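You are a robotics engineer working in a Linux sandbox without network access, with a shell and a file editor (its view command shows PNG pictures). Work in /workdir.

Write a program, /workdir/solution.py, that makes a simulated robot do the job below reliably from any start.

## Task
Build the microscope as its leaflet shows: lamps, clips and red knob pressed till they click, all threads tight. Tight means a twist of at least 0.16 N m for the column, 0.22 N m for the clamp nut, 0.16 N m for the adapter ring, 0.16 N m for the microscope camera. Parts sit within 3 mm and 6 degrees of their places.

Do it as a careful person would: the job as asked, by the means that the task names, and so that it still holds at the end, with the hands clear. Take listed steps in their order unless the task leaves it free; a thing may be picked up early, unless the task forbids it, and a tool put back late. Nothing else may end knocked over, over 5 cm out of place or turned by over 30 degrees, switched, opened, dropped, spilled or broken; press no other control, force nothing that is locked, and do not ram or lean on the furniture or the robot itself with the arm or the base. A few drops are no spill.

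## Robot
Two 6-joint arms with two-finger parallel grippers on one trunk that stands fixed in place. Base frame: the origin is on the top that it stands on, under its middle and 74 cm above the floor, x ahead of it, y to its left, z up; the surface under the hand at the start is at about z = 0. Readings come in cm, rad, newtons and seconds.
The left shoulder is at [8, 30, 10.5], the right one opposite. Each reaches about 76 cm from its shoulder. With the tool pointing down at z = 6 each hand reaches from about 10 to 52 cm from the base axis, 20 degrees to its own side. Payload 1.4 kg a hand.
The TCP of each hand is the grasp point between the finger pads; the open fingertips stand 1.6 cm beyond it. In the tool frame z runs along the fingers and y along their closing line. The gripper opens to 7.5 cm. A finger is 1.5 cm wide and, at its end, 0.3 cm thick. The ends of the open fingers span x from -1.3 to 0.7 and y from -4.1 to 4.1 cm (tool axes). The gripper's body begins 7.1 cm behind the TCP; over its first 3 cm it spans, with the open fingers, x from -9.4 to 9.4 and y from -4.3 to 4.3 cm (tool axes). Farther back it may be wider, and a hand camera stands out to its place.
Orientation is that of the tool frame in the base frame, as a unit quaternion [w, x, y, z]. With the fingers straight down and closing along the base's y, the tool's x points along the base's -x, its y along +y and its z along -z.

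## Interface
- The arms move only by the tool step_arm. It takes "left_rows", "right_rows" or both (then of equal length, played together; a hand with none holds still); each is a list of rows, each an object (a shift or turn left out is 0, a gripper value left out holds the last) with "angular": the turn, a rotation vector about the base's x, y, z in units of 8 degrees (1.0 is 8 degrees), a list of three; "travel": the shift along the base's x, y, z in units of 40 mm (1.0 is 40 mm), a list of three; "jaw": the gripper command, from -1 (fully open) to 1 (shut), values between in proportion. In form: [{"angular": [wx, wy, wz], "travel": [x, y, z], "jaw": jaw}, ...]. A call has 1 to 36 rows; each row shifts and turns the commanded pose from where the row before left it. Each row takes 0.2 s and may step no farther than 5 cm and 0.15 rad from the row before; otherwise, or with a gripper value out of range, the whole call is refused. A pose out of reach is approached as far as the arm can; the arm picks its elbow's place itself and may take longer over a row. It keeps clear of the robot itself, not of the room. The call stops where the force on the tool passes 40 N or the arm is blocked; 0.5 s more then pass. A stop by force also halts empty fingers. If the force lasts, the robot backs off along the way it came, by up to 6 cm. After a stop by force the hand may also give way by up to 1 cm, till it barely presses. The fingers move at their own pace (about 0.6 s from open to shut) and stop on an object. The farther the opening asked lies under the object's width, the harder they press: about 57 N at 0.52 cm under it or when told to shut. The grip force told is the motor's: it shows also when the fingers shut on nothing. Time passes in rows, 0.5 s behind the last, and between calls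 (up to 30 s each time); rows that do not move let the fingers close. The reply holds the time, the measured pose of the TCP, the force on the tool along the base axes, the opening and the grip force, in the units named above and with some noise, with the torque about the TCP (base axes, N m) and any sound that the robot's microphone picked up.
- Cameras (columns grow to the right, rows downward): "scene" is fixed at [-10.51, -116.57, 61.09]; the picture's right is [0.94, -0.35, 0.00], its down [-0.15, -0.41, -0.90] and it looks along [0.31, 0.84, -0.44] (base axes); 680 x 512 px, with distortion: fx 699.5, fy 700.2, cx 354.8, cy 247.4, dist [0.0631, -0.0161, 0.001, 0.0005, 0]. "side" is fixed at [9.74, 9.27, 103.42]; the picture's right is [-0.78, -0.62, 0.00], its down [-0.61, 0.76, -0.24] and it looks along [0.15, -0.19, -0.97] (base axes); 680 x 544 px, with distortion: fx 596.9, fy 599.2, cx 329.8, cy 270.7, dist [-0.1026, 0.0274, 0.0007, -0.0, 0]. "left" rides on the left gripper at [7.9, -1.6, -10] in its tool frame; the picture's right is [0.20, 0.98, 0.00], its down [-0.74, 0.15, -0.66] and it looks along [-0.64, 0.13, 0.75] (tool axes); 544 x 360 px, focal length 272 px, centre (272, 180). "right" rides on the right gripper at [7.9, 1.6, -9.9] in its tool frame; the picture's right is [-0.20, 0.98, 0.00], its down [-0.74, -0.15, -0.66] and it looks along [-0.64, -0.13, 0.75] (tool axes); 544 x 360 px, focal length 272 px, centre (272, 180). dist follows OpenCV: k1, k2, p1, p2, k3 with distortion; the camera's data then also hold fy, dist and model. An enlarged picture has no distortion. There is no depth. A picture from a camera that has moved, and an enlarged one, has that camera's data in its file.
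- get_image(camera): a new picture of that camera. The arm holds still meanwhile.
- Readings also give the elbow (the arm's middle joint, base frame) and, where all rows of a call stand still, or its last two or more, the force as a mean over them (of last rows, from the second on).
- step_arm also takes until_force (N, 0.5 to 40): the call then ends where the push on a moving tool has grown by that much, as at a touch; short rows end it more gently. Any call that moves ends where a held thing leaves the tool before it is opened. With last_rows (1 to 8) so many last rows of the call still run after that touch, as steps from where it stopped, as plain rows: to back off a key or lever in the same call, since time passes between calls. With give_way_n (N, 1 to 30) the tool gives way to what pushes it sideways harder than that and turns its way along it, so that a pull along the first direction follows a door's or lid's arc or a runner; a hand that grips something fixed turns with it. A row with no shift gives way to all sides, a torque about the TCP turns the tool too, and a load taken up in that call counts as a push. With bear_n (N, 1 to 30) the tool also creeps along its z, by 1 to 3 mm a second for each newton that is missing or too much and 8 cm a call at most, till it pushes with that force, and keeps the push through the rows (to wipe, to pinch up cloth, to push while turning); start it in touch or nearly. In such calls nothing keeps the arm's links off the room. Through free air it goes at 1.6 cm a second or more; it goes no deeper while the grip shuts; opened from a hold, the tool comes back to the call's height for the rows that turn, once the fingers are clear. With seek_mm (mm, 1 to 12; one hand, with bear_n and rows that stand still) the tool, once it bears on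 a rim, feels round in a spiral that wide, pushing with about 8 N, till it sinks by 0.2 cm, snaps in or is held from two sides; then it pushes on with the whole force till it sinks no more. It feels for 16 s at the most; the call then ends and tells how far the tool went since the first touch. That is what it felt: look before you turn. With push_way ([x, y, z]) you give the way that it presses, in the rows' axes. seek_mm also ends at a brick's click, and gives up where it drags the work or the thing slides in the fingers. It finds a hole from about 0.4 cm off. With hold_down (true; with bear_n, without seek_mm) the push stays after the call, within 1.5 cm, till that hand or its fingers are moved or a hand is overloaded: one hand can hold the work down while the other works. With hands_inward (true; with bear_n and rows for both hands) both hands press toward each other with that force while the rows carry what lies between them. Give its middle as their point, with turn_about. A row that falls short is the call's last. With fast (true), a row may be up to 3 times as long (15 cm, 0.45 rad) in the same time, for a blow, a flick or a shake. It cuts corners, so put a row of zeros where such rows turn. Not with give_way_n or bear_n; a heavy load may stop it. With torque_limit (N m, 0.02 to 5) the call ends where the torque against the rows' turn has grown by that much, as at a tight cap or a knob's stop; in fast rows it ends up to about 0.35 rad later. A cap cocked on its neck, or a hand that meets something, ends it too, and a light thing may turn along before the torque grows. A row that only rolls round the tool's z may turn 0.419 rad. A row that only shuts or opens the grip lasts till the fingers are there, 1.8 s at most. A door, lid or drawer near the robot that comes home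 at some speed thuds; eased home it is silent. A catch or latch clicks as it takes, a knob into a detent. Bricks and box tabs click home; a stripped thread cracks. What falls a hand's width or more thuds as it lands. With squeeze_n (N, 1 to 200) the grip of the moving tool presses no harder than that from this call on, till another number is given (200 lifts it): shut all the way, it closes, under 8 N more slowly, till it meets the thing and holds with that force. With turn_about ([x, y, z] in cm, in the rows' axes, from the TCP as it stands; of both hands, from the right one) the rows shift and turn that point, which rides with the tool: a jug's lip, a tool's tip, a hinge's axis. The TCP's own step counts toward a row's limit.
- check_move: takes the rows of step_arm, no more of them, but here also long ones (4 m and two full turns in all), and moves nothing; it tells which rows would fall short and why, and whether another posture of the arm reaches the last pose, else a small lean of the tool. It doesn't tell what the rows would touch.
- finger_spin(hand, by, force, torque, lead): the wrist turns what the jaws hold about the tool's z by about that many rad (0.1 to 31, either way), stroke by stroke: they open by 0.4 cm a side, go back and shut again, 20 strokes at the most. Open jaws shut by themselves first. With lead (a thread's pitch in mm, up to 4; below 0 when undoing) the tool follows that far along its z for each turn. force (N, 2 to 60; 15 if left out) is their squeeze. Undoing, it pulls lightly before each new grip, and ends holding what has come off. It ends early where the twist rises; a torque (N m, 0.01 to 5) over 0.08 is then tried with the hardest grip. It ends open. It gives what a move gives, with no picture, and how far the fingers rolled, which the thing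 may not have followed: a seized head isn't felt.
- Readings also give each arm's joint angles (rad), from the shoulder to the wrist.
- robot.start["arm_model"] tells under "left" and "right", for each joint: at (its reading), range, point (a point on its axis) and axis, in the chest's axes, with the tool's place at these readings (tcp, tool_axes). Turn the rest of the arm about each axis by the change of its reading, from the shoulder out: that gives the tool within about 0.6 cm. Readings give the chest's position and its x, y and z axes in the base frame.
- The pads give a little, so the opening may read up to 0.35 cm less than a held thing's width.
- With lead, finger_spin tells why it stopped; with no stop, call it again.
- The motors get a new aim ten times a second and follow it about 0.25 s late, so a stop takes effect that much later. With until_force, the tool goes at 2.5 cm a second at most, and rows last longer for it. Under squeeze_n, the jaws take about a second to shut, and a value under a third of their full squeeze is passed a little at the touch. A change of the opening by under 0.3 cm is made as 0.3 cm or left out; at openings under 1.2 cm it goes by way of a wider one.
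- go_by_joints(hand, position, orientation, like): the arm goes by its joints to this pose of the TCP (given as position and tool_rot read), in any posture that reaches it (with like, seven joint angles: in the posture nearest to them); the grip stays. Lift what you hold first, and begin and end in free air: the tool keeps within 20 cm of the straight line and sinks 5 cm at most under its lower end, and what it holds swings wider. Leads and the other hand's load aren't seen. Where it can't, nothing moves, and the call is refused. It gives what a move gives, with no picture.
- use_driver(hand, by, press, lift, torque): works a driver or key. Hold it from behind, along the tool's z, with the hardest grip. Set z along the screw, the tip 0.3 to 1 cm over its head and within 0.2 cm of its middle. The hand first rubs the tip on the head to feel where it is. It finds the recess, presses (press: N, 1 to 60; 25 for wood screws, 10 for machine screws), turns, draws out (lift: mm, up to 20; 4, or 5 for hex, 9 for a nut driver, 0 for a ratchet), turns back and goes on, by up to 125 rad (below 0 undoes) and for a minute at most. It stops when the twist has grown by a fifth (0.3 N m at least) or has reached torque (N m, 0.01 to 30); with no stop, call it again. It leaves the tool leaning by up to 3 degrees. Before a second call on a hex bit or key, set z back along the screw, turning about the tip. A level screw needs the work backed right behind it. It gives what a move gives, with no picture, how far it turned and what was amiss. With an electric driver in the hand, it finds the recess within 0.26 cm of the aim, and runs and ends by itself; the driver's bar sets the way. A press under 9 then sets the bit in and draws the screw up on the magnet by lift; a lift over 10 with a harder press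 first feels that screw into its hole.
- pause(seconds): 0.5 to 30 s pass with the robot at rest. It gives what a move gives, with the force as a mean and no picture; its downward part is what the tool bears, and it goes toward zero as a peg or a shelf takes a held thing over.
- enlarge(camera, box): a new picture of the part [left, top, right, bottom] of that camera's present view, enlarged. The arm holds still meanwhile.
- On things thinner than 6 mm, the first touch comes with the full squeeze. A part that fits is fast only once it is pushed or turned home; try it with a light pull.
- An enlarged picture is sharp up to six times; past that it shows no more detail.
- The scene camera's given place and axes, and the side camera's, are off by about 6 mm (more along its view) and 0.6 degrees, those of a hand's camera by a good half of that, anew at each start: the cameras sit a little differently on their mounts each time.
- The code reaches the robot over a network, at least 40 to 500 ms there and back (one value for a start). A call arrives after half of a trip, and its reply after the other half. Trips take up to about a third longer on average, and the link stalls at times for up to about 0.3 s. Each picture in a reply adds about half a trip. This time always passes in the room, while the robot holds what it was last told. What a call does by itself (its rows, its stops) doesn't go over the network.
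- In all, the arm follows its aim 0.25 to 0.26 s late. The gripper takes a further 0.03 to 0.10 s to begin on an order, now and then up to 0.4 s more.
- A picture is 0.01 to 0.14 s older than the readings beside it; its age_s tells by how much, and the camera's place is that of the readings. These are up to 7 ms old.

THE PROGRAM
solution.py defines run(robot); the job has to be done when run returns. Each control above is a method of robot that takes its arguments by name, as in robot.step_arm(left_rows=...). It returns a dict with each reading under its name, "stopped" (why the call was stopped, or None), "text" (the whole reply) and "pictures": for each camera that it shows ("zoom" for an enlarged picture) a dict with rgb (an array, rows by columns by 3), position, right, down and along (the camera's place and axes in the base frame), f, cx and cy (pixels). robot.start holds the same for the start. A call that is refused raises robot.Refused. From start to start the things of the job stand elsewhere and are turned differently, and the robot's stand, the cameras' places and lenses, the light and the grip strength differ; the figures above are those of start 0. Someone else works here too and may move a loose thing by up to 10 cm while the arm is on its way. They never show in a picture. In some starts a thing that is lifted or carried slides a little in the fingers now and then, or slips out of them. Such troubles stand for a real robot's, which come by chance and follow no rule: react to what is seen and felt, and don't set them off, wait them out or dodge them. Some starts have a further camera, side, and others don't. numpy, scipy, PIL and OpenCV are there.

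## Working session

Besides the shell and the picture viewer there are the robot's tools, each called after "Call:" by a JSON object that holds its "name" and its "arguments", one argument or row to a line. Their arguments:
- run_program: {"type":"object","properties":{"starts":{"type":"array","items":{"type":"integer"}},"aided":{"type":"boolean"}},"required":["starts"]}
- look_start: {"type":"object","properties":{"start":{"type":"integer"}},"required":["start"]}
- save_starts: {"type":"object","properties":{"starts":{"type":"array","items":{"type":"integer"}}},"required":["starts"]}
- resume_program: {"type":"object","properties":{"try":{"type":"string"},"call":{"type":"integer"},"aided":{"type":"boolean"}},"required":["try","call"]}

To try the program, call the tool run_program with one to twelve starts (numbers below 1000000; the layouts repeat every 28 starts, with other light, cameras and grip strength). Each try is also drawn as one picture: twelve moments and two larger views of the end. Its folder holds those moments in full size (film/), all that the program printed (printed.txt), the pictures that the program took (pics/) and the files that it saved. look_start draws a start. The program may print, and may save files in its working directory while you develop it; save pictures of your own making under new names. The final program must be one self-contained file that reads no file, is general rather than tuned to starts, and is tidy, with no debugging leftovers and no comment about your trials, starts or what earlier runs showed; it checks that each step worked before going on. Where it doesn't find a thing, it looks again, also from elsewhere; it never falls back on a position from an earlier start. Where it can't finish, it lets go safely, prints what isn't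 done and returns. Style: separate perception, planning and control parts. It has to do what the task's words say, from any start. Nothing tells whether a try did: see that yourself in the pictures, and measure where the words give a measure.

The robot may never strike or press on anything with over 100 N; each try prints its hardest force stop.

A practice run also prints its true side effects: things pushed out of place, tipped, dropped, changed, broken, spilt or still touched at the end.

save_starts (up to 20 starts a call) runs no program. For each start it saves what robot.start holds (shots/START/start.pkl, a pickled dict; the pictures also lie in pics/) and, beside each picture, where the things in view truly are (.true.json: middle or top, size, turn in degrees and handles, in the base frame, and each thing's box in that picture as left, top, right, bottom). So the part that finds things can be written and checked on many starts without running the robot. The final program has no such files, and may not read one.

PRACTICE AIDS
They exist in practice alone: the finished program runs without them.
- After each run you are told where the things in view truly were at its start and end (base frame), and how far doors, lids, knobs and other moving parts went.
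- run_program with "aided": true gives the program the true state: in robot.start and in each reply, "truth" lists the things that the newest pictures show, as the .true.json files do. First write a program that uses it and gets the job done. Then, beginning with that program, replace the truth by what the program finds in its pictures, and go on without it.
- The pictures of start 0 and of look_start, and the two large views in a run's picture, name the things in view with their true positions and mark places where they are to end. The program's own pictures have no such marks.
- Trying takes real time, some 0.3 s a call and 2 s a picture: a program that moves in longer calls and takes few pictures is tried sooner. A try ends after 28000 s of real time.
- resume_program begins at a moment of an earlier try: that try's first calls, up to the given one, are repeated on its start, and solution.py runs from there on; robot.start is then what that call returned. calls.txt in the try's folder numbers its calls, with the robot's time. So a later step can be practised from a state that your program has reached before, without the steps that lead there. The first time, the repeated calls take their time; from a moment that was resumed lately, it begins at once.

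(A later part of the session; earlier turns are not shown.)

```bash
cd /workdir && cat src/j_crew.py src/i_control.py
```

```text
from i_control import *

# =====================================================================================
# Control, part 2: the two arms together, getting about and looking.
# =====================================================================================

TRAY_ZONE = Shape(box((31, 50), (-43, -22), (9, 21), BLACK))
SURVEY = (("left", (33, -9), 1.0), ("left", (38, 12), 1.0), ("left", (20, 8), 1.0), ("left", (22, 26), 1.0),
          ("left", (30, -8), 0.6), ("right", (33, -13), 1.0), ("right", (32, -27), 1.0), ("right", (34, -42), 1.0))
SHOW = np.array([1, 1, 1, 57.3, 57.3, 57.3])


def log(*words):
    pass


class Missing(Trouble):
    """A thing that is not where it was thought to be."""

    def __init__(self, name):
        super().__init__(f"the {name} is not where it should be")
        self.name = name


def rest_pose(hand):
    return pose(arm_foot(hand) + (19, 5 * SIDE[hand], 21), tool_turn(15 * DEG * SIDE[hand], 24 * DEG))


def points_of(name, place, heights=(-np.inf, np.inf)):
    """Some points on a part, between two heights on it."""
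    skin = shape_of(name).skin(1.0)
    skin = skin[(skin[:, 2] > heights[0]) & (skin[:, 2] < heights[1])]
    return apply(place, skin[thinned(len(skin), 60)])


class Crew:
    def __init__(self, robot, belief=None):
        self.belief = belief or Belief()
        self.eyes = Eyes(robot, self.belief)
        self.arms = {hand: Arm(robot, self.belief, hand) for hand in SIDE}
        self.sought = {name: laid_out(name) for name in ON_TABLE}
        self.swept, self.busy, self.bench = [], set(), None

    def room(self, hand, extra=(), **options):
        """The hand keeps above whatever has not been found."""
        floor = min(9.7, max([shape_of(name).skin(1.0)[:, 2].max() for name in self.sought], default=0))
        if "tray" in self.sought:
            floor, extra = 9.7, [*extra, (TRAY_ZONE, np.eye(4))]
        return Room(self.belief, hand, extra=extra, floor=floor, **options)

    def may_move(self, hand):
        return hand not in self.busy and not self.belief.held(hand)

    def rise(self, arm):
        """Up from the start pose, straight at first, leaning out as the wrist needs it."""
        tool = arm.tool
        across = np.cross(EZ, unit((tool[:3, 3] - arm_foot(arm.hand)) * (1, 1, 0)))
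        stages = [(tool[2, 3] + 2.5, 3), (18, 13)] + [(25.5, 29)] * (arm.hand == "right")
        raised = [(shifted(tool, EZ * (z - tool[2, 3])), lean) for z, lean in stages]
        arm.line(*[turned(t, -across * lean * DEG, t[:3, 3]) for t, lean in raised], step=1.5)

    def park(self, hand):
        self.arms[hand].go(joints_for(hand, rest_pose(hand)), self.room(hand))

    def go(self, hand, q, later=()):
        """Move one arm, and first the other one out of its way, also for the tool poses that come later."""
        arm, other = self.arms[hand], OTHER[hand]
        stops = [q] + [arm.posture(tool) for tool in later]
        if self.may_move(other) and any(arms_apart(self.belief, {hand: s, other: None}) < 4.5 for s in stops):
            self.park(other)
        try:
            arm.go(q, self.room(hand))
        except NoWay:
            if self.may_move(other):
                self.park(other)
            arm.go(q, self.room(hand, apart=2.5))

    def keep_free(self, hand, tools):
        """Keep the other arm out of the space that this one is about to use."""
        arm = self.arms[hand]
        self.swept = [thing for tool in tools for thing in self.belief.arm_things(hand, arm.posture(tool))]

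    def withdraw(self, hand, extra=()):
        """Draw a hand straight away from whatever it is close to."""
        arm, room = self.arms[hand], self.room(hand, extra, apart=0.5)
        if room.clearance(arm.joints, room.body()) < 1.2:
            away = way_out(room, arm.tool, room.body())
            arm.line(shifted(arm.tool, -2.5 * arm.tool[:3, 2]) if away is None else away)

    # ---------------------------------------------------------------- finding things

    def view_from(self, hand, points, distance, dislike, things=()):
        """Go to the best viewpoint for some points that the arm can get to."""
        arm, room = self.arms[hand], self.room(hand, swept=self.swept, apart=4.0)
        for _, q in zip(range(10), viewpoints(room, points, distance, dislike, things)):
            try:
                if effort(q, arm.joints) > 3:
                    arm.go(q, self.room(hand), 1)
                return
            except NoWay:
                log("no way to the viewpoint")

    def look_at(self, spot, distance, steepness, hand):
        """Look for things round a spot on the table."""
        other = OTHER[hand]
        if self.may_move(other) and np.linalg.norm(self.arms[other].tool[:2, 3] - spot[:2]) < 22:
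            self.park(other)
        self.view_from(hand, [spot], distance, lambda way: 4 * abs(steepness - way[2]))
        self.look_round(hand)

    def look_round(self, hand):
        view = self.eyes.picture(hand)
        self.eyes.measure_fingers(view)
        self.eyes.measure_all(view)
        for name, poses in list(self.sought.items()):
            if name == "base" or self.belief.knows("base"):
                if self.eyes.search(view, name, poses, 0.47 if name == "tray" else 0.6):
                    log("found", name, untwist(self.belief.place(name)) * SHOW)
                    del self.sought[name]
                    if self.belief.riders(name):
                        self.eyes.measure_all(view)

    def survey(self):
        for arm in self.arms.values():
            self.rise(arm)
        for hand, spot, steepness in SURVEY:
            self.look_at(np.array([*spot, 0]), 30, steepness, hand)
        for name in ON_TABLE:
            self.find(name)
        self.bench = np.array([self.belief.place(name)[:2, 3] for name in self.belief.names()])

    def free_spots(self, name):
        """Spots on the part of the table where the kit was laid out, those between a part and the base first."""
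        edges = ConvexHull(self.bench).equations
        spots = np.mgrid[16:45:4, -30:27:4].reshape(2, -1).T
        spots = spots[(spots @ edges[:, :2].T + edges[:, 2]).max(1) < 0]
        return spots[np.argsort(np.linalg.norm(spots - 0.5 * self.belief.place(name)[:2, 3] - (13, -3), axis=1))]

    def find(self, name):
        """Look for a thing that is not known: first where there is a hint of it, then all over the table."""
        spots = [np.array([x, y, 0]) for y in (24, 8, -8, -24, -40) for x in (22, 38)]
        for steepness in (0.8, 0.95, 0.65):
            for spot in spots:
                if self.belief.knows(name):
                    return
                spot = self.eyes.hints.pop(name, (0, spot))[1]
                log("looking for", name, spot)
                self.look_at(spot, 22 + shape_of(name).reach, steepness, "left" if spot[1] > -5 else "right")
        if not self.belief.knows(name):
            raise Trouble(f"the {name} is not to be found")

    def find_again(self, name):
        """Look for a thing that has been moved or has fallen, first round the place where it was."""
        was = apply(self.belief.place(name), shape_of(name).middle) * (1, 1, 0)
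        self.belief.forget(name)
        self.sought[name], self.eyes.hints[name] = any_way(name), (0.3, was)
        self.look_round(min(SIDE, key=lambda hand: np.linalg.norm(self.arms[hand].tool[:3, 3] - was)))
        self.find(name)

    # ---------------------------------------------------------------- measuring things

    def survey_site(self, hand, name, points):
        """A picture enlarged round some points, in which the parts in place, but for one, have been measured."""
        belief, view = self.belief, self.eyes.close_up(hand, points)
        for other in belief.names():
            if other != name and belief.root(other) == "base":
                self.eyes.measure(view, other, 0.6)
        return view

    def inspect(self, hand, name, points):
        return self.eyes.measure(self.survey_site(hand, name, points), name, 0.55).sound

    def confirm(self, name, hand):
        """Whether a thing is about where it should be, as seen by a hand's camera that is brought to look."""
        points = points_of(name, self.belief.place(name))
        if self.sees(hand, name, points) < 0.5 and self.may_move(hand):
            self.watch(hand, name, points, height=0.7)
        return self.inspect(hand, name, points)

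    def sees(self, hand, name, points):
        """The share of some points on a part that a hand's camera sees from where it is."""
        belief = self.belief
        eye, local = belief.place(hand + " eye")[:3, 3], apply(inv(belief.place(hand + " eye")), points)
        inside = (np.abs(FOCAL * local[:, :2]) < PICTURE / 2 * local[:, 2:]).all(1) & (local[:, 2] < 32)
        things = belief.things([name]) + belief.hand_things(hand) + belief.arm_things(OTHER[hand])
        return inside.mean() * share_seen(eye, points, things)

    def watch(self, hand, name, points, tried=None, height=0.4):
        """Bring a hand's camera to see some points across the other camera's line of sight, from a side not tried."""
        belief, middle, tried = self.belief, np.mean(points, axis=0), [] if tried is None else tried
        first = unit(belief.place(OTHER[hand] + " eye")[:3, 3] - middle)

        def dislike(way):
            return 3 * (way @ first) ** 2 + 2 * abs(way[2] - height) + sum(15 * max(0, way @ old - 0.8) for old in tried)

        self.view_from(hand, points, 20, dislike, belief.things([name]) + belief.arm_things(OTHER[hand]))
        tried.append(unit(belief.place(hand + " eye")[:3, 3] - middle))
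        self.eyes.measure_all(self.eyes.picture(hand))
from h_grasp import *

# =====================================================================================
# Control: the arms' moves.  Poses are true ones and are turned into readings here.
# =====================================================================================

STIFFNESS = np.array([80.0, 80.0, 80.0, 10.0, 10.0, 10.0])
MOST_TRIM = np.array([0.9, 0.9, 1.3, 0.05, 0.05, 0.05])


def offset(a, b):
    """Shift and turn from pose b to pose a, along the base's axes."""
    return np.r_[a[:3, 3] - b[:3, 3], rotvec(a[:3, :3] @ b[:3, :3].T)]


def row(a, b):
    return {"travel": ((b[:3, 3] - a[:3, 3]) / 4).tolist(),
            "angular": (rotvec(b[:3, :3] @ a[:3, :3].T) / (8 * DEG)).tolist()}


def in_steps(poses, step, turn):
    """The poses, filled in so that each lies within a step and a turn of the one before."""
    fine = poses[:1]
    for a, b in zip(poses, poses[1:]):
        distance, angle = gap(a, b)
        count = int(max(distance / step, angle / min(turn, 0.145))) + 1
        fine += [blend(a, b, (i + 1) / count) for i in range(count)]
    return fine


class Arm:
    """The joints are springs: aim is the pose that they pull toward, trim makes up for their friction."""

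    def __init__(self, robot, belief, hand):
        self.robot, self.belief, self.hand, self.error = robot, belief, hand, belief.errors[hand]
        self.reply, self.clicks = None, 0
        self.read(robot.start)
        self.aim, self.trim, self.weight = self.reading, np.zeros(6), 0.0

    def read(self, reply):
        self.reply = reply
        self.clicks += bool(re.search(r"heard:.*(snap|click)", reply["text"]))
        for hand in SIDE:
            if hand + "_joint angles" in reply:
                self.belief.read_joints(hand, np.delete(reply[hand + "_joint angles"], 2))
                self.belief.opening[hand] = float(np.clip(reply[hand + "_finger_gap"], 0, OPEN))

    @property
    def joints(self):
        return self.error.true_joints()

    @property
    def tool(self):
        return self.belief.place(self.hand)

    @property
    def reading(self):
        return chain(self.hand, self.error.q)[0]

    @property
    def force(self):
        return np.array(self.reply.get(self.hand + "_mean force", self.reply[self.hand + "_ft_force"]))

    def twist(self, about):
        """The torque (N m) that resists a clockwise turn about an upright axis through a point."""
        return self.reply[self.hand + "_ft_torque"][2] + np.cross(self.tool[:3, 3] - about, self.reply[self.hand + "_ft_force"])[2] / 100

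    def aim_for(self, q, push=0.0):
        """The aim that brings the arm to a posture and has it push straight down there (N)."""
        q = self.error.read_joints(q) + (push - self.weight) * weight_torques(self.hand, q) / STIFFNESS
        aim = chain(self.hand, q)[0]
        trimmed = joints_for(self.hand, pose(aim[:3, 3] + self.trim[:3], rot(self.trim[3:]) @ aim[:3, :3]))
        return chain(self.hand, np.clip(q if trimmed is None else trimmed, JOINT_LOW + 0.005, JOINT_HIGH - 0.005))[0]

    def send(self, aims, step=4.8, turn=0.145, rest=0, opening=None, **options):
        """Set the fingers and lead the aim through some poses; tells why the arm was stopped, or None."""
        aims = in_steps([self.aim, *aims], step, turn)
        aims = aims[:opening is not None] + aims + aims[-1:] * rest
        for first in range(0, len(aims) - 1, 36):
            some = aims[first:first + 37]
            rows = [row(a, b) for a, b in zip(some, some[1:])]
            if opening is not None and first == 0:
                rows[0] = {"jaw": float(1 - 2 * opening / OPEN)}
            self.read(self.robot.step_arm(**{self.hand + "_rows": rows}, **options))
            self.aim = some[-1]
            if self.reply["stopped"]:
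                self.aim, self.trim = self.reading, np.zeros(6)
                return self.reply["stopped"]
            short = re.search(r"out of reach.*?row (\d+): (.*?); short by ([\d.]+) cm and ([\d.]+) rad", self.reply["text"])
            if short:
                last, asked = some[int(short[1]) - 1:int(short[1]) + 1]
                distance, angle = gap(last, asked)
                self.aim = blend(asked, last, min(1, (float(short[3]) + 20 * float(short[4])) / (distance + 20 * angle + 1e-6)))
                return short[2]
        return None

    def follow(self, path, room, body):
        """Go along a path of postures, slowly where there is little room."""
        aims, pace, self.trim = [], 0.8, np.zeros(6)
        for a, b in zip(path, path[1:]):
            length, s = room.sweep(a, b, body), 0.0
            turn = sum(gap(*[chain(self.hand, a + t * (b - a))[0] for t in ts])[1] for ts in ((0, 0.5), (0.5, 1)))
            while s < 1:
                clear = room.clearance(a + s * (b - a), body, 4.0)
                pace = np.clip(min(pace + 1.0, 0.7 + 0.9 * clear, 1.0 + 0.6 * (1 - s) * length), 0.8, 4.0)
                s = min(1.0, s + min(pace / length, 0.12 / (turn + 1e-6)))
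                aims.append(self.aim_for(a + s * (b - a)))
        return self.send(aims)

    def go(self, goal, room, rounds=3):
        """Go to a posture by a free path.  Where an empty hand comes to rest tells where the robot truly aims."""
        body = room.body()
        stopped = self.follow(room.path(self.joints, goal, body, rounds), room, body)
        if stopped:
            raise (NoWay if "other arm" in stopped else Trouble)(f"the {self.hand} arm was stopped on its way: {stopped}")
        if not self.belief.held(self.hand):
            self.aim = blend(self.aim, self.reading, 0.5)

    def posture(self, tool):
        q = joints_for(self.hand, tool)
        if q is None:
            raise Trouble(f"out of the {self.hand} arm's reach")
        return q

    def line(self, *tools, step=1.0, push=0.0, **options):
        """Go straight through some tool poses."""
        stopped = self.send([self.aim_for(self.posture(tool), push) for tool in tools], step, 0.08 * step, **options)
        if stopped:
            raise Trouble(f"the {self.hand} hand was stopped: {stopped}")

    def correct(self, tool, gain=0.9):
        """Aim beyond a pose by as much as friction has kept the arm from it."""
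        self.trim = np.zeros(6)
        trim = offset(self.aim, self.aim_for(self.joints)) - (1 - gain) * offset(tool, self.tool)
        self.trim = np.clip(trim, -MOST_TRIM, MOST_TRIM)
        self.line(tool, step=0.7)

    def relax(self):
        """Stop pushing and bearing, and stay."""
        self.weight, self.trim = 0.0, np.zeros(6)
        self.send([self.aim_for(self.joints)], step=1.2)

    def wiggle(self, tool, radius, push):
        circle = [radius * np.array([np.cos(a), np.sin(a), 0]) for a in np.arange(13) * np.pi / 3]
        self.line(*[shifted(tool, by) for by in circle], tool, push=push, rest=1)

    def settle(self, tool, within=0.1, tries=3, skew=0.8 * DEG):
        self.line(tool, step=0.7)
        for _ in range(tries):
            distance, angle = gap(self.tool, tool)
            if distance > within or angle > skew:
                self.correct(tool)

    def bear(self, q, start, end):
        """Raise or lower the downward push that the arm makes in a posture."""
        pushes = np.linspace(start, end, 2 + int(abs(end - start) / 2.5))[1:]
        return self.send([self.aim_for(q, push) for push in pushes], rest=3)

    def open(self, opening):
        if abs(opening - self.belief.opening[self.hand]) > 0.15:
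            self.send([], opening=opening)

    def shut(self, force=200):
        self.send([], opening=0, squeeze_n=force)
        return self.belief.opening[self.hand]
```

```bash
cd /workdir && cat src/k_job.py
```

```text
from j_crew import *

# =====================================================================================
# The job, part 1: taking a part and bringing it home.
# =====================================================================================


class Load:
    """A part in a hand.  yaw is how it is to stand on its seat, and slide the height at which it is let go."""

    def __init__(self, belief, name, taking):
        self.belief, self.name, self.part = belief, name, PARTS[name]
        self.planned, self.hand, self.grip = taking, taking.hand, taking.grip
        self.yaw = self.slide = 0.0
        self.clicks_before = np.inf

    @property
    def hold(self):
        return inv(self.belief.place(self.name)) @ self.belief.place(self.hand)

    def taking(self):
        """The hold as it has turned out."""
        taking = copy(self.planned)
        taking.hold = self.hold
        return taking

    def seat(self, z=0.0):
        return seat_of(self.belief, self.name, z, self.yaw)

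    def tool(self, z=0.0):
        return self.seat(z) @ self.hold

    def miss(self):
        return untwist(inv(self.seat()) @ self.belief.place(self.name))

    def swung(self, z):
        """The tool pose that gives the part a height and its yaw, and leaves the rest to what guides it."""
        miss, tool = self.miss(), self.belief.place(self.hand)
        return shifted(turned(tool, -EZ * miss[5], self.belief.place(self.name)[:3, 3]), EZ * (z - miss[2]))


class Handler(Crew):
    def __init__(self, robot, belief=None):
        super().__init__(robot, belief)
        self.load, self.steadied, self.clicked, self.clamped = None, None, set(), False

    # ---------------------------------------------------------------- taking

    def hover(self, name, choices):
        """Bring an open hand near a part for the best hold that can be come at; tells the hold and the way back."""
        for _, taking in choices:
            hand, tool = taking.hand, self.belief.place(name) @ taking.hold
            above = way_out(self.room(hand, other_arm=not self.may_move(OTHER[hand])), tool, taking.body)
            if above is not None:
                self.arms[hand].open(taking.grip.opening)
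                self.go(hand, self.arms[hand].posture(above), [tool])
                log("TAKE", name, hand, taking.lean / DEG, taking.heading / DEG, taking.grip.tip, taking.grip.at)
                return taking, above[:3, 3] - tool[:3, 3]
        raise NoWay(f"no way to take the {name}")

    def close_on(self, name, choices):
        """Shut a hand on a part where it is."""
        belief = self.belief
        taking, back = self.hover(name, choices)
        arm, root = self.arms[taking.hand], belief.root(name)
        if root not in SIDE:
            belief.loosen(root, in_plane(belief.place(root), 0.2, 1.0))
        if belief.parent[name] in (None, "tray"):
            belief.loosen(name, in_plane(belief.place(name), 0.15, 0 if PARTS[name].any_yaw else 4))
        self.eyes.measure_all(self.eyes.picture(arm.hand))
        seen = self.inspect(arm.hand, name, points_of(name, belief.place(name)))
        if not seen and not self.confirm(name, OTHER[arm.hand]):
            raise Missing(name)
        arm.line(shifted(belief.place(name) @ taking.hold, 0.5 * back))
        self.inspect(arm.hand, name, points_of(name, belief.place(name)))
        arm.settle(belief.place(name) @ taking.hold, 0.12)
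        log("at grasp", untwist(inv(belief.place(name) @ taking.hold) @ arm.tool) * SHOW)
        width = arm.shut()
        log("width", width, taking.grip.width)
        if abs(width + 0.15 - taking.grip.width) > 0.35:
            arm.open(taking.grip.opening)
            raise Trouble(f"the {name} is not between the fingers as it should be")
        return taking

    def grasp(self, name, choices):
        belief, taking = self.belief, self.close_on(name, choices)
        fingers, grip = taking.hand + " fingers", taking.grip
        local = inv(belief.place(fingers)) @ belief.place(name)
        middle = apply(local, grip.middle)
        belief.put(name, shifted(local, -EY * middle[1]), spread(0.12, (2.5, 2.5, 0 if PARTS[name].any_yaw else 5)), fingers)
        self.load = Load(belief, name, taking)
        return self.load

    def pick_up(self, name, choices):
        load = self.grasp(name, choices)
        arm = self.arms[load.hand]
        arm.weight = load.part.weight
        arm.line(shifted(arm.tool, EZ * (load.part.lift + 2.0)), step=0.6)
        seen = self.inspect(arm.hand, name, points_of(name, self.belief.place(name)))
        log("in hand", seen, untwist(load.planned.hold @ self.belief.local[name]) * SHOW, "force", arm.force)

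    def open_up(self, load, local, doubt, parent):
        """Let go of a part, which then is expected at some place on a parent, and draw the hand away."""
        arm, was = self.arms[load.hand], (shape_of(load.name), self.belief.place(load.name))
        arm.relax()
        arm.open(load.grip.ajar)
        self.belief.put(load.name, local, doubt, parent)
        self.load, self.swept = None, []
        self.withdraw(load.hand, [was])

    # ---------------------------------------------------------------- changing the hold

    def put_aside(self, load, place):
        arm, name = self.arms[load.hand], load.name
        self.go(load.hand, arm.posture(shifted(place @ load.hold, 3 * EZ)), [place @ load.hold])
        self.remeasure(load, points_of(name, place), [load.hand])
        arm.settle(shifted(place @ load.hold, 0.6 * EZ), 0.2)
        arm.line(shifted(place @ load.hold, -0.3 * EZ), step=0.3, rest=1)
        there = self.belief.place(name)
        log("aside", untwist(inv(place) @ there) * SHOW)
        there = upright(*there[:2, 3], 0, yaw_of(there))
        self.open_up(load, there, in_plane(there, 0.4, 4), None)
        if not self.confirm(name, load.hand):
            raise Missing(name)

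    def hand_over(self, load, place, taker):
        giver = self.arms[load.hand]
        self.go(load.hand, giver.posture(place @ load.hold))
        self.remeasure(load, points_of(load.name, place), [load.hand])
        self.grasp(load.name, [(0, taker)])
        self.arms[taker.hand].weight, giver.weight = load.part.weight, 0.0
        giver.open(load.grip.opening)
        self.withdraw(load.hand)
        self.park(load.hand)

    def fetch(self, name):
        """Get a part into a hold in which it can be put home; tells how to put it."""
        for _ in range(5):
            planner, load = Planner(self.belief, name), self.load
            if load is None:
                self.pick_up(name, planner.first_holds(self.free_spots(name)))
                continue
            ways = puttings(planner.without[load.hand], name, load.grip, load.hold)
            if ways:
                return ways[0]
            for _, way in planner.detours([(0.0, load.taking())], self.free_spots(name))[:1]:
                log("DETOUR", way.place[:3, 3], yaw_of(way.place) / DEG, way.taker and way.taker.lean / DEG)
                if way.taker:
                    self.hand_over(load, way.place, way.taker)
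                else:
                    self.put_aside(load, way.place)
        raise NoWay(f"no hold in which the {name} can be put home")

    # ---------------------------------------------------------------- bringing home

    def remeasure(self, load, points, hands=None, tried=None):
        """Measure afresh how a part sits in the hand after it was carried, with both cameras if need be."""
        belief, name = self.belief, load.name
        belief.loosen(name, spread(0.1, 2.0))
        belief.loosen("base", in_plane(belief.place("base"), 0.1, 0.4))
        points = np.vstack([points, points_of(name, belief.place(name))])
        seen = []
        for hand in hands or (load.hand, OTHER[load.hand]):
            if hand == load.hand:
                self.eyes.measure_all(self.eyes.picture(hand))
            else:
                self.watch(hand, name, points, tried)
            seen.append(self.inspect(hand, name, points))
            log("remeasured", hand, int(seen[-1]), load.miss() * SHOW)
        if not any(seen):
            raise Missing(name)

    def check(self, load):
        """Measure a held part against what it goes onto."""
        points = np.vstack([points_of(load.name, self.belief.place(load.name)), load.seat(load.miss()[2] - 1.5)[:3, 3]])
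        if not any([self.inspect(hand, load.name, points) for hand in SIDE]):
            self.remeasure(load, points)

    def bring(self, load, putting):
        arm, part = self.arms[load.hand], load.part
        load.yaw, load.slide = putting.yaw, putting.slide
        stops = [load.tool(z) for z in np.linspace(part.depth + 1.2, load.slide, 4)]
        self.go(load.hand, arm.posture(stops[0]), stops[1:])
        self.keep_free(load.hand, stops + [shifted(stops[-1], -5 * EZ)] * (part.joint == "click"))
        self.remeasure(load, points_of(load.name, load.seat(part.depth - part.lead)))

    def align(self, load, height):
        arm = self.arms[load.hand]
        arm.line(load.tool(height), step=0.7)
        for _ in range(3):
            self.check(load)
            for _ in range(3):
                if np.hypot(*load.miss()[:2]) > 0.08 or np.linalg.norm(load.miss()[3:]) > 0.8 * DEG:
                    arm.correct(load.tool(height))
            log("aligned", load.miss() * SHOW)
            if np.hypot(*load.miss()[:2]) < 0.12:
                break

    def sink(self, load, height, enough, step, shake=0.3):
        """Lower a held part to a height, and shake it gently if it stops short of enough."""
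        arm = self.arms[load.hand]
        arm.line(load.tool(height), step=step)
        log("lowered", height, load.miss() * SHOW, arm.force)
        if load.miss()[2] > enough:
            arm.line(load.tool(height), push=3, rest=2)
            log("nudged", load.miss() * SHOW, arm.force)
        if load.miss()[2] > enough:
            arm.wiggle(load.tool(load.miss()[2] - 0.3), shake, 3)
            log("wiggled", load.miss() * SHOW, arm.force)
        return load.miss()[2] <= enough

    def enter(self, load, end):
        """Start a held part into its fit, which it is to follow down to some height."""
        arm, part = self.arms[load.hand], load.part
        gate = part.depth - part.lead
        if part.lead:
            arm.settle(load.tool(part.depth + 0.45), 0.2)
        tried = []
        for shake in (0.3, 0.45, 0.6):
            self.align(load, gate + 0.45)
            if self.sink(load, max(end, gate - 0.9), max(end + 0.2, gate - 0.5), 0.25, shake):
                return
            arm.line(load.tool(gate + 0.8), step=0.5)
            self.remeasure(load, points_of(load.name, load.seat(gate)), tried=tried)
        raise Trouble(f"the {load.name} doesn't go in")

    def slide_down(self, load, end):
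        start = load.miss()[2]
        for height in np.linspace(start, end, 2 + int(abs(start - end) / 2))[1:]:
            if not self.sink(load, height, height + 0.35, 0.5):
                break

    def square_up(self, load):
        """Turn a part that is guided by its fit to its yaw."""
        arm, height = self.arms[load.hand], min(load.miss()[2], load.slide)
        for _ in range(4):
            self.check(load)
            log("squaring", load.miss() * SHOW)
            if abs(load.miss()[5]) < 0.5 * load.part.play:
                break
            arm.relax()
            arm.settle(load.swung(height), 0.15, 4, 0.3 * load.part.play)

    def has_clicked(self, load):
        if self.arms[load.hand].clicks > load.clicks_before:
            self.clicked.add(load.name)
        return load.name in self.clicked

    def press(self, load):
        """Push harder and harder until the part clicks, or the arm bends too much for the push to be straight."""
        arm = self.arms[load.hand]
        q, start, last = arm.posture(load.swung(load.miss()[2])), load.miss(), 0
        for push in (10, 15, 20, 24, 28, 31, 34, 37):
            stopped, last = arm.bear(q, last, push), push
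            log("push", push, arm.force, load.miss() * SHOW, self.has_clicked(load), stopped)
            if stopped or self.has_clicked(load) or np.hypot(*(load.miss() - start)[:2]) > 0.6:
                break
        arm.send([arm.aim_for(q)], step=1.0, rest=2)
        self.has_clicked(load)

    def set_home(self, load):
        """Take a part that is in its fit the rest of the way, and let it go."""
        part = load.part
        if part.joint == "loose" and load.miss()[2] > load.slide + 0.15:
            self.slide_down(load, load.slide)
        if not part.any_yaw:
            self.square_up(load)
        if part.joint == "click" and not self.has_clicked(load):
            self.press(load)
        miss = load.miss()
        rest = self.rest_of(load.name) @ upright(0, 0, part.rest * (part.joint == "thread"), load.yaw + miss[5])
        self.open_up(load, rest, spread((0.1, 0.1, 0.25), (1.5, 1.5, 0 if part.any_yaw else 3)), part.host)
        log("let go", miss * SHOW)
        self.examine(load.name, miss[2])

    def deliver(self, load, putting):
        self.bring(load, putting)
        load.clicks_before = self.arms[load.hand].clicks
        self.enter(load, load.slide if load.part.joint == "loose" else load.part.rest - 0.1)
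        self.set_home(load)

    # ---------------------------------------------------------------- holding the work

    def steady(self, name, taking):
        """Take hold of a part on its host and keep it true."""
        load = self.steadied = self.grasp(name, [(0, taking)])
        self.load, load.yaw = None, load.part.any_yaw * load.miss()[5]
        self.remeasure(load, points_of(name, load.seat()))
        self.arms[load.hand].settle(load.tool(), 0.1)
        if not load.part.any_yaw:
            self.square_up(load)
        if name == "screen bracket":
            self.belief.put("washer", PARTS["washer"].seat, spread(0.06, 1), "base")

    def let_be(self):
        load, self.steadied = self.steadied, None
        if load is not None:
            local = load.part.seat @ upright(0, 0, 0, load.yaw + load.miss()[5])
            self.open_up(load, local, spread((0.1, 0.1, 0.15), (2, 2.5, 0 if load.part.any_yaw else 1.5)), load.part.host)

    # ---------------------------------------------------------------- looking at the work

    def rest_of(self, name):
        return PARTS[name].seat if self.clamped else PARTS[name].seat @ PARTS[name].sag

    def miss_of(self, name):
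        """How far a part on its host is from its seat."""
        local = inv(self.rest_of(name)) @ self.belief.local[name]
        return untwist(local @ upright(0, 0, 0, -yaw_of(local) * PARTS[name].any_yaw))

    def examine(self, name, let_go_at=0.0):
        """Measure a part on its host; it may have stuck anywhere up to the height at which it was let go."""
        belief, tried = self.belief, []
        local, doubt, host = belief.local[name], belief.doubt(name, belief.parent[name]), belief.parent[name]
        guesses = [local @ upright(0, 0, z) for z in (0, *np.arange(let_go_at, 0.9, -1.2))]
        points = np.vstack([points_of(name, belief.place(host) @ guess) for guess in guesses[:2]])
        for attempt in range(4):
            hands = [hand for hand in SIDE if self.sees(hand, name, points) > 0.3]
            if attempt or not hands:
                hands = sorted(SIDE, key=lambda hand: -SIDE[hand] * points[0, 1])[attempt % 2:][:1]
                self.watch(hands[0], name, points, tried, 0.55)
            views = [self.survey_site(hand, name, points) for hand in hands]
            for guess in guesses:
                belief.put(name, guess, doubt, host)
                if any([self.eyes.measure(view, name, 0.62).sound for view in views]) and self.miss_of(name)[2] > -0.35:
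                    log("END", name, self.miss_of(name) * SHOW)
                    return
        raise Missing(name)
```

```bash
cd /workdir && cat src/l_screw.py src/m_build.py; cat dev/devrun.py
```

```text
from k_job import *

# =====================================================================================
# The job, part 2: threads.
# =====================================================================================


class Screwing:
    """One hand at a part on its thread, turning it stroke by stroke; at is the hand's angle along the stroke."""

    def __init__(self, crew, name):
        self.crew, self.belief, self.name, self.thread = crew, crew.belief, name, PARTS[name].thread
        self.turning, taking = self.choose()
        self.arm, self.at = crew.arms[self.turning.hand], self.turning.length / 2
        log("TURN", name, self.arm.hand, self.turning.lean / DEG, self.turning.length / DEG, self.turning.grip.tip)
        if taking:
            crew.steady(self.thread.drags, taking)
        self.hover = way_out(crew.room(self.arm.hand), self.arc(self.at)[0], self.turning.body)
        if self.hover is None:
            raise NoWay(f"no way to the {name}")
        self.arm.open(self.turning.grip.round_about)
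        crew.go(self.arm.hand, self.arm.posture(self.hover), self.turning.arc(0, self.turning.length)[::3])
        crew.eyes.measure_all(crew.eyes.picture(self.arm.hand))
        if not self.look() and not crew.confirm(name, OTHER[self.arm.hand]):
            raise Missing(name)
        self.arm.line(self.arc(self.at)[0])

    def choose(self):
        """How one hand is to turn the part, and how the other one is to hold what would turn along."""
        belief, name, drags = self.belief, self.name, self.thread.drags
        ways = [way for _, way in steadied_turnings(belief, name)] if drags else [(t, None) for t in turnings(belief, name)]
        for turning, taking in ways[:25]:
            stops = [(turning, turning.tool(turning.first - turning.length / 2, 0.3))]
            stops += [(taking, belief.place(drags) @ taking.hold)] if drags else []
            if all(way_out(self.crew.room(way.hand, other_arm=False), tool, way.body) is not None for way, tool in stops):
                return turning, taking
        raise NoWay(f"no way to turn the {name}")

    @property
    def height(self):
        return self.crew.miss_of(self.name)[2]

    def arc(self, end):
        return self.turning.arc(self.at, end, self.height)[1:]

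    def look(self):
        foot = points_of(self.name, self.belief.place(self.name) @ upright(0, 0, -1), (-1, 5.5))
        return self.crew.inspect(self.arm.hand, self.name, foot)

    def square(self, angle):
        """The first angle from a given one on at which the fingers meet the part's faces squarely."""
        if is_round(self.name):
            return angle
        yaw = yaw_of(inv(PARTS[self.name].seat) @ self.belief.local[self.name])
        return angle + (self.turning.first - angle - yaw + 3 * DEG) % (np.pi / 2) - 3 * DEG

    def reach_back(self, start):
        """Swing the open hand to where the next stroke can begin."""
        for opening in (self.turning.grip.round_about, None):
            goal = self.square(start)
            if opening or abs(goal - self.at) > 2 * DEG:
                self.arm.line(*self.arc(goal), step=1.9, opening=opening)
                self.at = goal
                self.look()

    def turn(self, end, squeeze):
        """Grip the part if need be, and turn it; tells the twist at the end, or None if the fingers came off."""
        arm, belief, angle = self.arm, self.belief, end - self.at
        grip = dict(opening=0, squeeze_n=squeeze) if belief.opening[arm.hand] > self.turning.grip.width + 0.4 else {}
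        try:
            arm.line(*self.arc(end), push=2, step=1.9, rest=1, **grip)
            twist = np.sign(angle) * arm.twist(belief.place(self.name)[:3, 3])
        except Trouble:
            twist = None
        self.at = end
        belief.local[self.name] = belief.local[self.name] @ upright(0, 0, 0, -angle)
        belief.loosen(self.name, spread((0.02, 0.02, 0.04 * abs(angle)), (0.3, 0.3, 0 if is_round(self.name) else 5)))
        log("turn", angle / DEG, twist, arm.force, self.height, belief.opening[arm.hand])
        return twist

    def stroke(self, squeeze, most=np.inf):
        """One stroke, in short pieces near the seat; tells the twist at its end."""
        self.reach_back(max(0, (self.turning.length - most) / 2) if is_round(self.name) else 0)
        end = min(self.turning.length, self.at + most)
        for angle in np.linspace(self.at, end, 2 + int((end - self.at) / (36 * DEG)) * (self.height < 0.17))[1:]:
            twist = self.turn(angle, squeeze)
            if twist is None or twist > 0.24:
                break
        return twist or 0.0

    def run_down(self, height):
        for _ in range(int(55 / self.turning.length)):
            if self.height < height or self.stroke(self.thread.squeeze) > 0.24:
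                return
        raise Trouble(f"the {self.name} turns without going down")

    def tighten(self):
        """Turn on till a fresh grip, too, meets with more than the twist that is asked for and the arm's own friction."""
        squeeze = self.thread.squeeze
        for _ in range(8):
            self.run_down(-np.inf)
            twist = self.stroke(squeeze, 25 * DEG)
            if twist > self.thread.tight + 0.2:
                return
            squeeze = min(squeeze * (1.25 if twist > 0.2 else 1), 200)
        raise Trouble(f"the {self.name} doesn't get tight")

    def back_off(self, angle):
        length = self.turning.length
        for _ in range(int(np.ceil(angle / length))):
            self.reach_back(length if is_round(self.name) else length - np.pi / 2)
            self.turn(0, 200)

    def leave(self):
        self.arm.line(*self.arc(self.turning.length / 2), step=1.9, opening=self.turning.grip.round_about)
        self.look()
        self.arm.line(self.hover)
        self.crew.let_be()
from l_screw import *

# =====================================================================================
# The job, part 3: the order of things, and what to do when a step has not come off.
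# =====================================================================================

ARMS = ("lamp bracket", "focus arm", "screen bracket")


class Builder(Handler):
    def is_home(self, name):
        part, miss = PARTS[name], self.miss_of(name)
        return miss[2] < 0.25 and abs(miss[5]) < part.play and (part.joint != "click" or name in self.clicked)

    def set_right(self, name):
        """Take hold of a part on its host again, to turn it, lower it or press it home."""
        log("REDO", name)
        load = self.grasp(name, Planner(self.belief, name).in_place()[:25])
        load.yaw, load.clicks_before = load.part.any_yaw * load.miss()[5], self.arms[load.hand].clicks
        self.keep_free(load.hand, [self.arms[load.hand].tool, load.tool()])
        self.remeasure(load, points_of(name, load.seat()))
        self.set_home(load)

    def arms_askew(self):
        """Measure the three arms against the base from the front; tells those that are turned too far."""
        belief, tried = self.belief, []
        for name in ARMS:
            belief.loosen(name, spread(0.02, (0.5, 0.5, 1.5)))
        points = np.vstack([points_of(name, belief.place(name))[::3] for name in ("plate", "column", *ARMS)])
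        for hand in SIDE:
            front = belief.place("base")[:3, :3] @ unit((-0.45 * SIDE[hand], -1, 0.9))
            self.view_from(hand, points, 27, lambda way: 5 * np.linalg.norm(way - front), belief.arm_things(OTHER[hand]))
            self.eyes.measure_all(self.eyes.picture(hand))
        log("ARMS", *[self.miss_of(name)[2:] * SHOW[2:] for name in ARMS])
        return [name for name in ARMS if abs(self.miss_of(name)[5]) > PARTS[name].play + 0.5 * DEG * self.clamped]

    def clamp(self):
        """Run the nut down, set the arms true, which creep round meanwhile, and only then make it tight."""
        for attempt in range(3):
            screwing = Screwing(self, "nut")
            if attempt:
                screwing.back_off(2 * np.pi)
            screwing.run_down(0.17)
            screwing.leave()
            self.clamped = False
            for _ in range(4):
                askew = [name for name in self.arms_askew() if name != "screen bracket"]
                if not askew:
                    break
                self.set_right(askew[0])
            self.screw("nut")
            self.clamped = True
            for name in (*ARMS, "washer"):
                self.settle_down(name)
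            if not self.arms_askew():
                return

    def screw(self, name):
        screwing = Screwing(self, name)
        screwing.tighten()
        screwing.leave()

    def settle_down(self, name):
        """Take a part to be on its seat, turned as it was last seen."""
        local = self.rest_of(name) @ upright(0, 0, 0, yaw_of(inv(PARTS[name].seat) @ self.belief.local[name]))
        self.belief.put(name, local, spread((0.04, 0.04, 0.06), (0.7, 0.7, 0 if is_round(name) else 1)), PARTS[name].host)

    def finish(self, name):
        if name == "nut":
            self.clamp()
        elif PARTS[name].thread:
            self.screw(name)
        for _ in range(3):
            if not self.is_home(name):
                self.set_right(name)
        if not self.is_home(name):
            raise Trouble(f"the {name} is not home")
        self.settle_down(name)

    def allow_settling(self):
        """Parts that lie loosely on the microscope may have shifted a little."""
        for name, part in PARTS.items():
            if part.joint == "loose" and self.belief.knows(name) and self.belief.parent[name] == part.host:
                self.belief.loosen(name, spread(0.02, (0.4, 0.4, 0 if part.any_yaw else 0.6)))

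    def install(self, name):
        self.allow_settling()
        if self.belief.parent[name] != PARTS[name].host:
            putting = self.fetch(name)
            self.deliver(self.load, putting)
        self.finish(name)

    # ---------------------------------------------------------------- when a step has not come off

    def free_load(self, load):
        """Draw a held part out of its fit, or tell that it has left the hand."""
        arm = self.arms[load.hand]
        if abs(arm.shut() + 0.15 - load.grip.width) > 0.6:
            self.load, arm.weight = None, 0.0
            return False
        miss = load.miss()
        if np.hypot(*miss[:2]) < 1.5 and miss[2] < load.part.depth + 0.5:
            arm.line(load.swung(load.part.depth + 1.2), step=0.5)
        return True

    def recover(self, trouble):
        """Get the hands clear and the belief right again."""
        belief, load, self.swept = self.belief, self.load, []
        missing = trouble.name if isinstance(trouble, Missing) else None
        if load is not None and not self.free_load(load):
            missing = load.name
            belief.hang(missing, None)
        self.let_be()
        for hand, arm in self.arms.items():
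            if not belief.held(hand):
                arm.relax()
                if arm.reply.get(hand + "_finger_force", 0) > 5:
                    arm.open(min(belief.opening[hand] + 1.2, OPEN))
                self.withdraw(hand)
        if missing and belief.root(missing) not in SIDE:
            root = belief.root(missing)
            hand = min(SIDE, key=lambda hand: np.linalg.norm(self.arms[hand].tool[:3, 3] - belief.place(root)[:3, 3]))
            self.find_again(missing if root == missing or self.confirm(root, hand) else root)

    def persist(self, step, *arguments):
        for _ in range(6):
            try:
                return step(*arguments)
            except Trouble as trouble:
                log("TROUBLE", trouble)
                self.recover(trouble)
        return step(*arguments)
"""dev only: logging, overlays, checkpoints"""
import sys,os,time,pickle,traceback; sys.path[:0]=['/workdir/dev','/workdir/src']
from rec import Rec
from m_build import *
np.set_printoptions(suppress=True,precision=2,linewidth=200)
class D: pass
def log(*w):
    D.f.write(f'{D.rec.n-1+D.n0} '+' '.join('%.2f'%x if isinstance(x,float) else str(x) for x in w)+'\n'); D.f.flush()
def overlay(eyes,view,name,fit):
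    view.dev=getattr(view,'dev',[]); sh=shape_of(name)
    o=Outline(view,sh,fit.place,eyes.belief.things([name]),300) if fit.count else None
    if o is not None and len(o.points):
        px=view.project(apply(fit.place,o.points)); D.rec.note(n=view.n,name=name,camera=view.camera,place=fit.place,share=fit.share,tools={h:(eyes.belief.place(h+" fingers"),eyes.belief.opening[h]) for h in SIDE},px=px.astype(np.float32),ok=np.abs(o.match(px,2*fit.tolerance))<fit.tolerance)
def start(robot,n0=0):
    D.rec=Rec(robot); D.f=open('log.txt','w'); D.t0=time.time(); D.n0=n0
    for m in list(sys.modules.values()):
        if getattr(m,'__file__',None) and '/workdir/src/' in m.__file__: m.log=log
    om,ov=Eyes.measure,Eyes.view
    def view(s,*a):
        v=ov(s,*a); v.n=D.rec.n-1; return v
    def measure(s,v,name,*a,**k):
        f=om(s,v,name,*a,**k)
        if f.count: log('   fit',v.hand[0],name,f.count,'%.2f/%.1f'%(f.share,f.surprise),'' if f.sound else 'BAD'); overlay(s,v,name,f)
        return f
    Eyes.view,Eyes.measure=view,measure
    return D.rec
def save(b,tag,**kw):
    pickle.dump(dict(belief=b.belief,weights={h:a.weight for h,a in b.arms.items()},arms={h:(a.aim,a.trim) for h,a in b.arms.items()},attrs={k:v for k,v in vars(b).items() if k not in('robot','belief','eyes','arms') and not callable(v)},call=D.rec.n-1+D.n0,**kw),open(f'state_{tag}.pkl','wb')); log('SAVED',tag,'wall %d cpu %d'%(time.time()-D.t0,time.process_time()))
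def resume(robot,run,tag,call=None):
    """belief from a checkpoint; robot.start is the reply of that call"""
    import glob
    d=sorted(glob.glob('/workdir/runs/'+(run.replace('.','_start') if '.' in run else run+'*')))[-1]
    S=pickle.load(open(f'{d}/state_{tag}.pkl','rb')); S['call']=call or S['call']; open('n0','w').write(str(S['call']))
    S['belief'].lost=getattr(S['belief'],'lost',set()); S['attrs'].setdefault('sought',{})
    robot=start(robot,S['call']); b=Builder(robot,S['belief'])
    for k,v in S.get('attrs',{}).items(): setattr(b,k,v)
    for h,(aim,trim) in S.get('arms',{}).items(): b.arms[h].aim,b.arms[h].trim=aim,trim
    for h,w in S.get('weights',{}).items(): b.arms[h].weight=w
    if b.load:
        l=b.load; old=l.grip; l.part=PARTS[l.name]; l.grip=l.planned.grip=min(l.part.grips,key=lambda g:abs(g.width-old.width)+abs(g.tip-old.tip)+np.abs(np.subtract(g.at,old.at)).sum())
    return robot,b,b.belief,S
def heard(r): return [l for l in r['text'].split('\n') if not l.startswith(('left_','right_','time','chest','left joints','right joints','stops so'))]
def guard(b,f):
    try: f()
    except Exception as e:
        save(b,'crash'); tb=traceback.extract_tb(e.__traceback__); print('CRASH',D.rec.n-1+D.n0,repr(e),[f'{os.path.basename(t.filename)[:1]}:{t.name}:{t.lineno}' for t in tb[1:]])
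def replay_aims(b,run,call):
    """bring the arms' aims from the checkpoint that `run` began with up to its call `call`"""
    import glob; from rec import load
    d=sorted(glob.glob('/workdir/runs/'+(run.replace('.','_start') if '.' in run else run+'*')))[-1]; n0=int(open(d+'/n0').read()); open('n0','w').write(str(call)); D.n0=call
    for n,name,kw,r in load(d):
        if name!='step_arm' or n+n0>call: continue
        for h,a in b.arms.items():
            for w in kw.get(h+'_rows',[]): a.aim=pose(a.aim[:3,3]+4*np.array(w.get('travel',[0,0,0])),rot(np.array(w.get('angular',[0,0,0]))*8*DEG)@a.aim[:3,:3])
            if r['stopped'] and h+'_rows' in kw: a.aim=chain(h,np.delete(r[h+'_joint angles'],2))[0]
```

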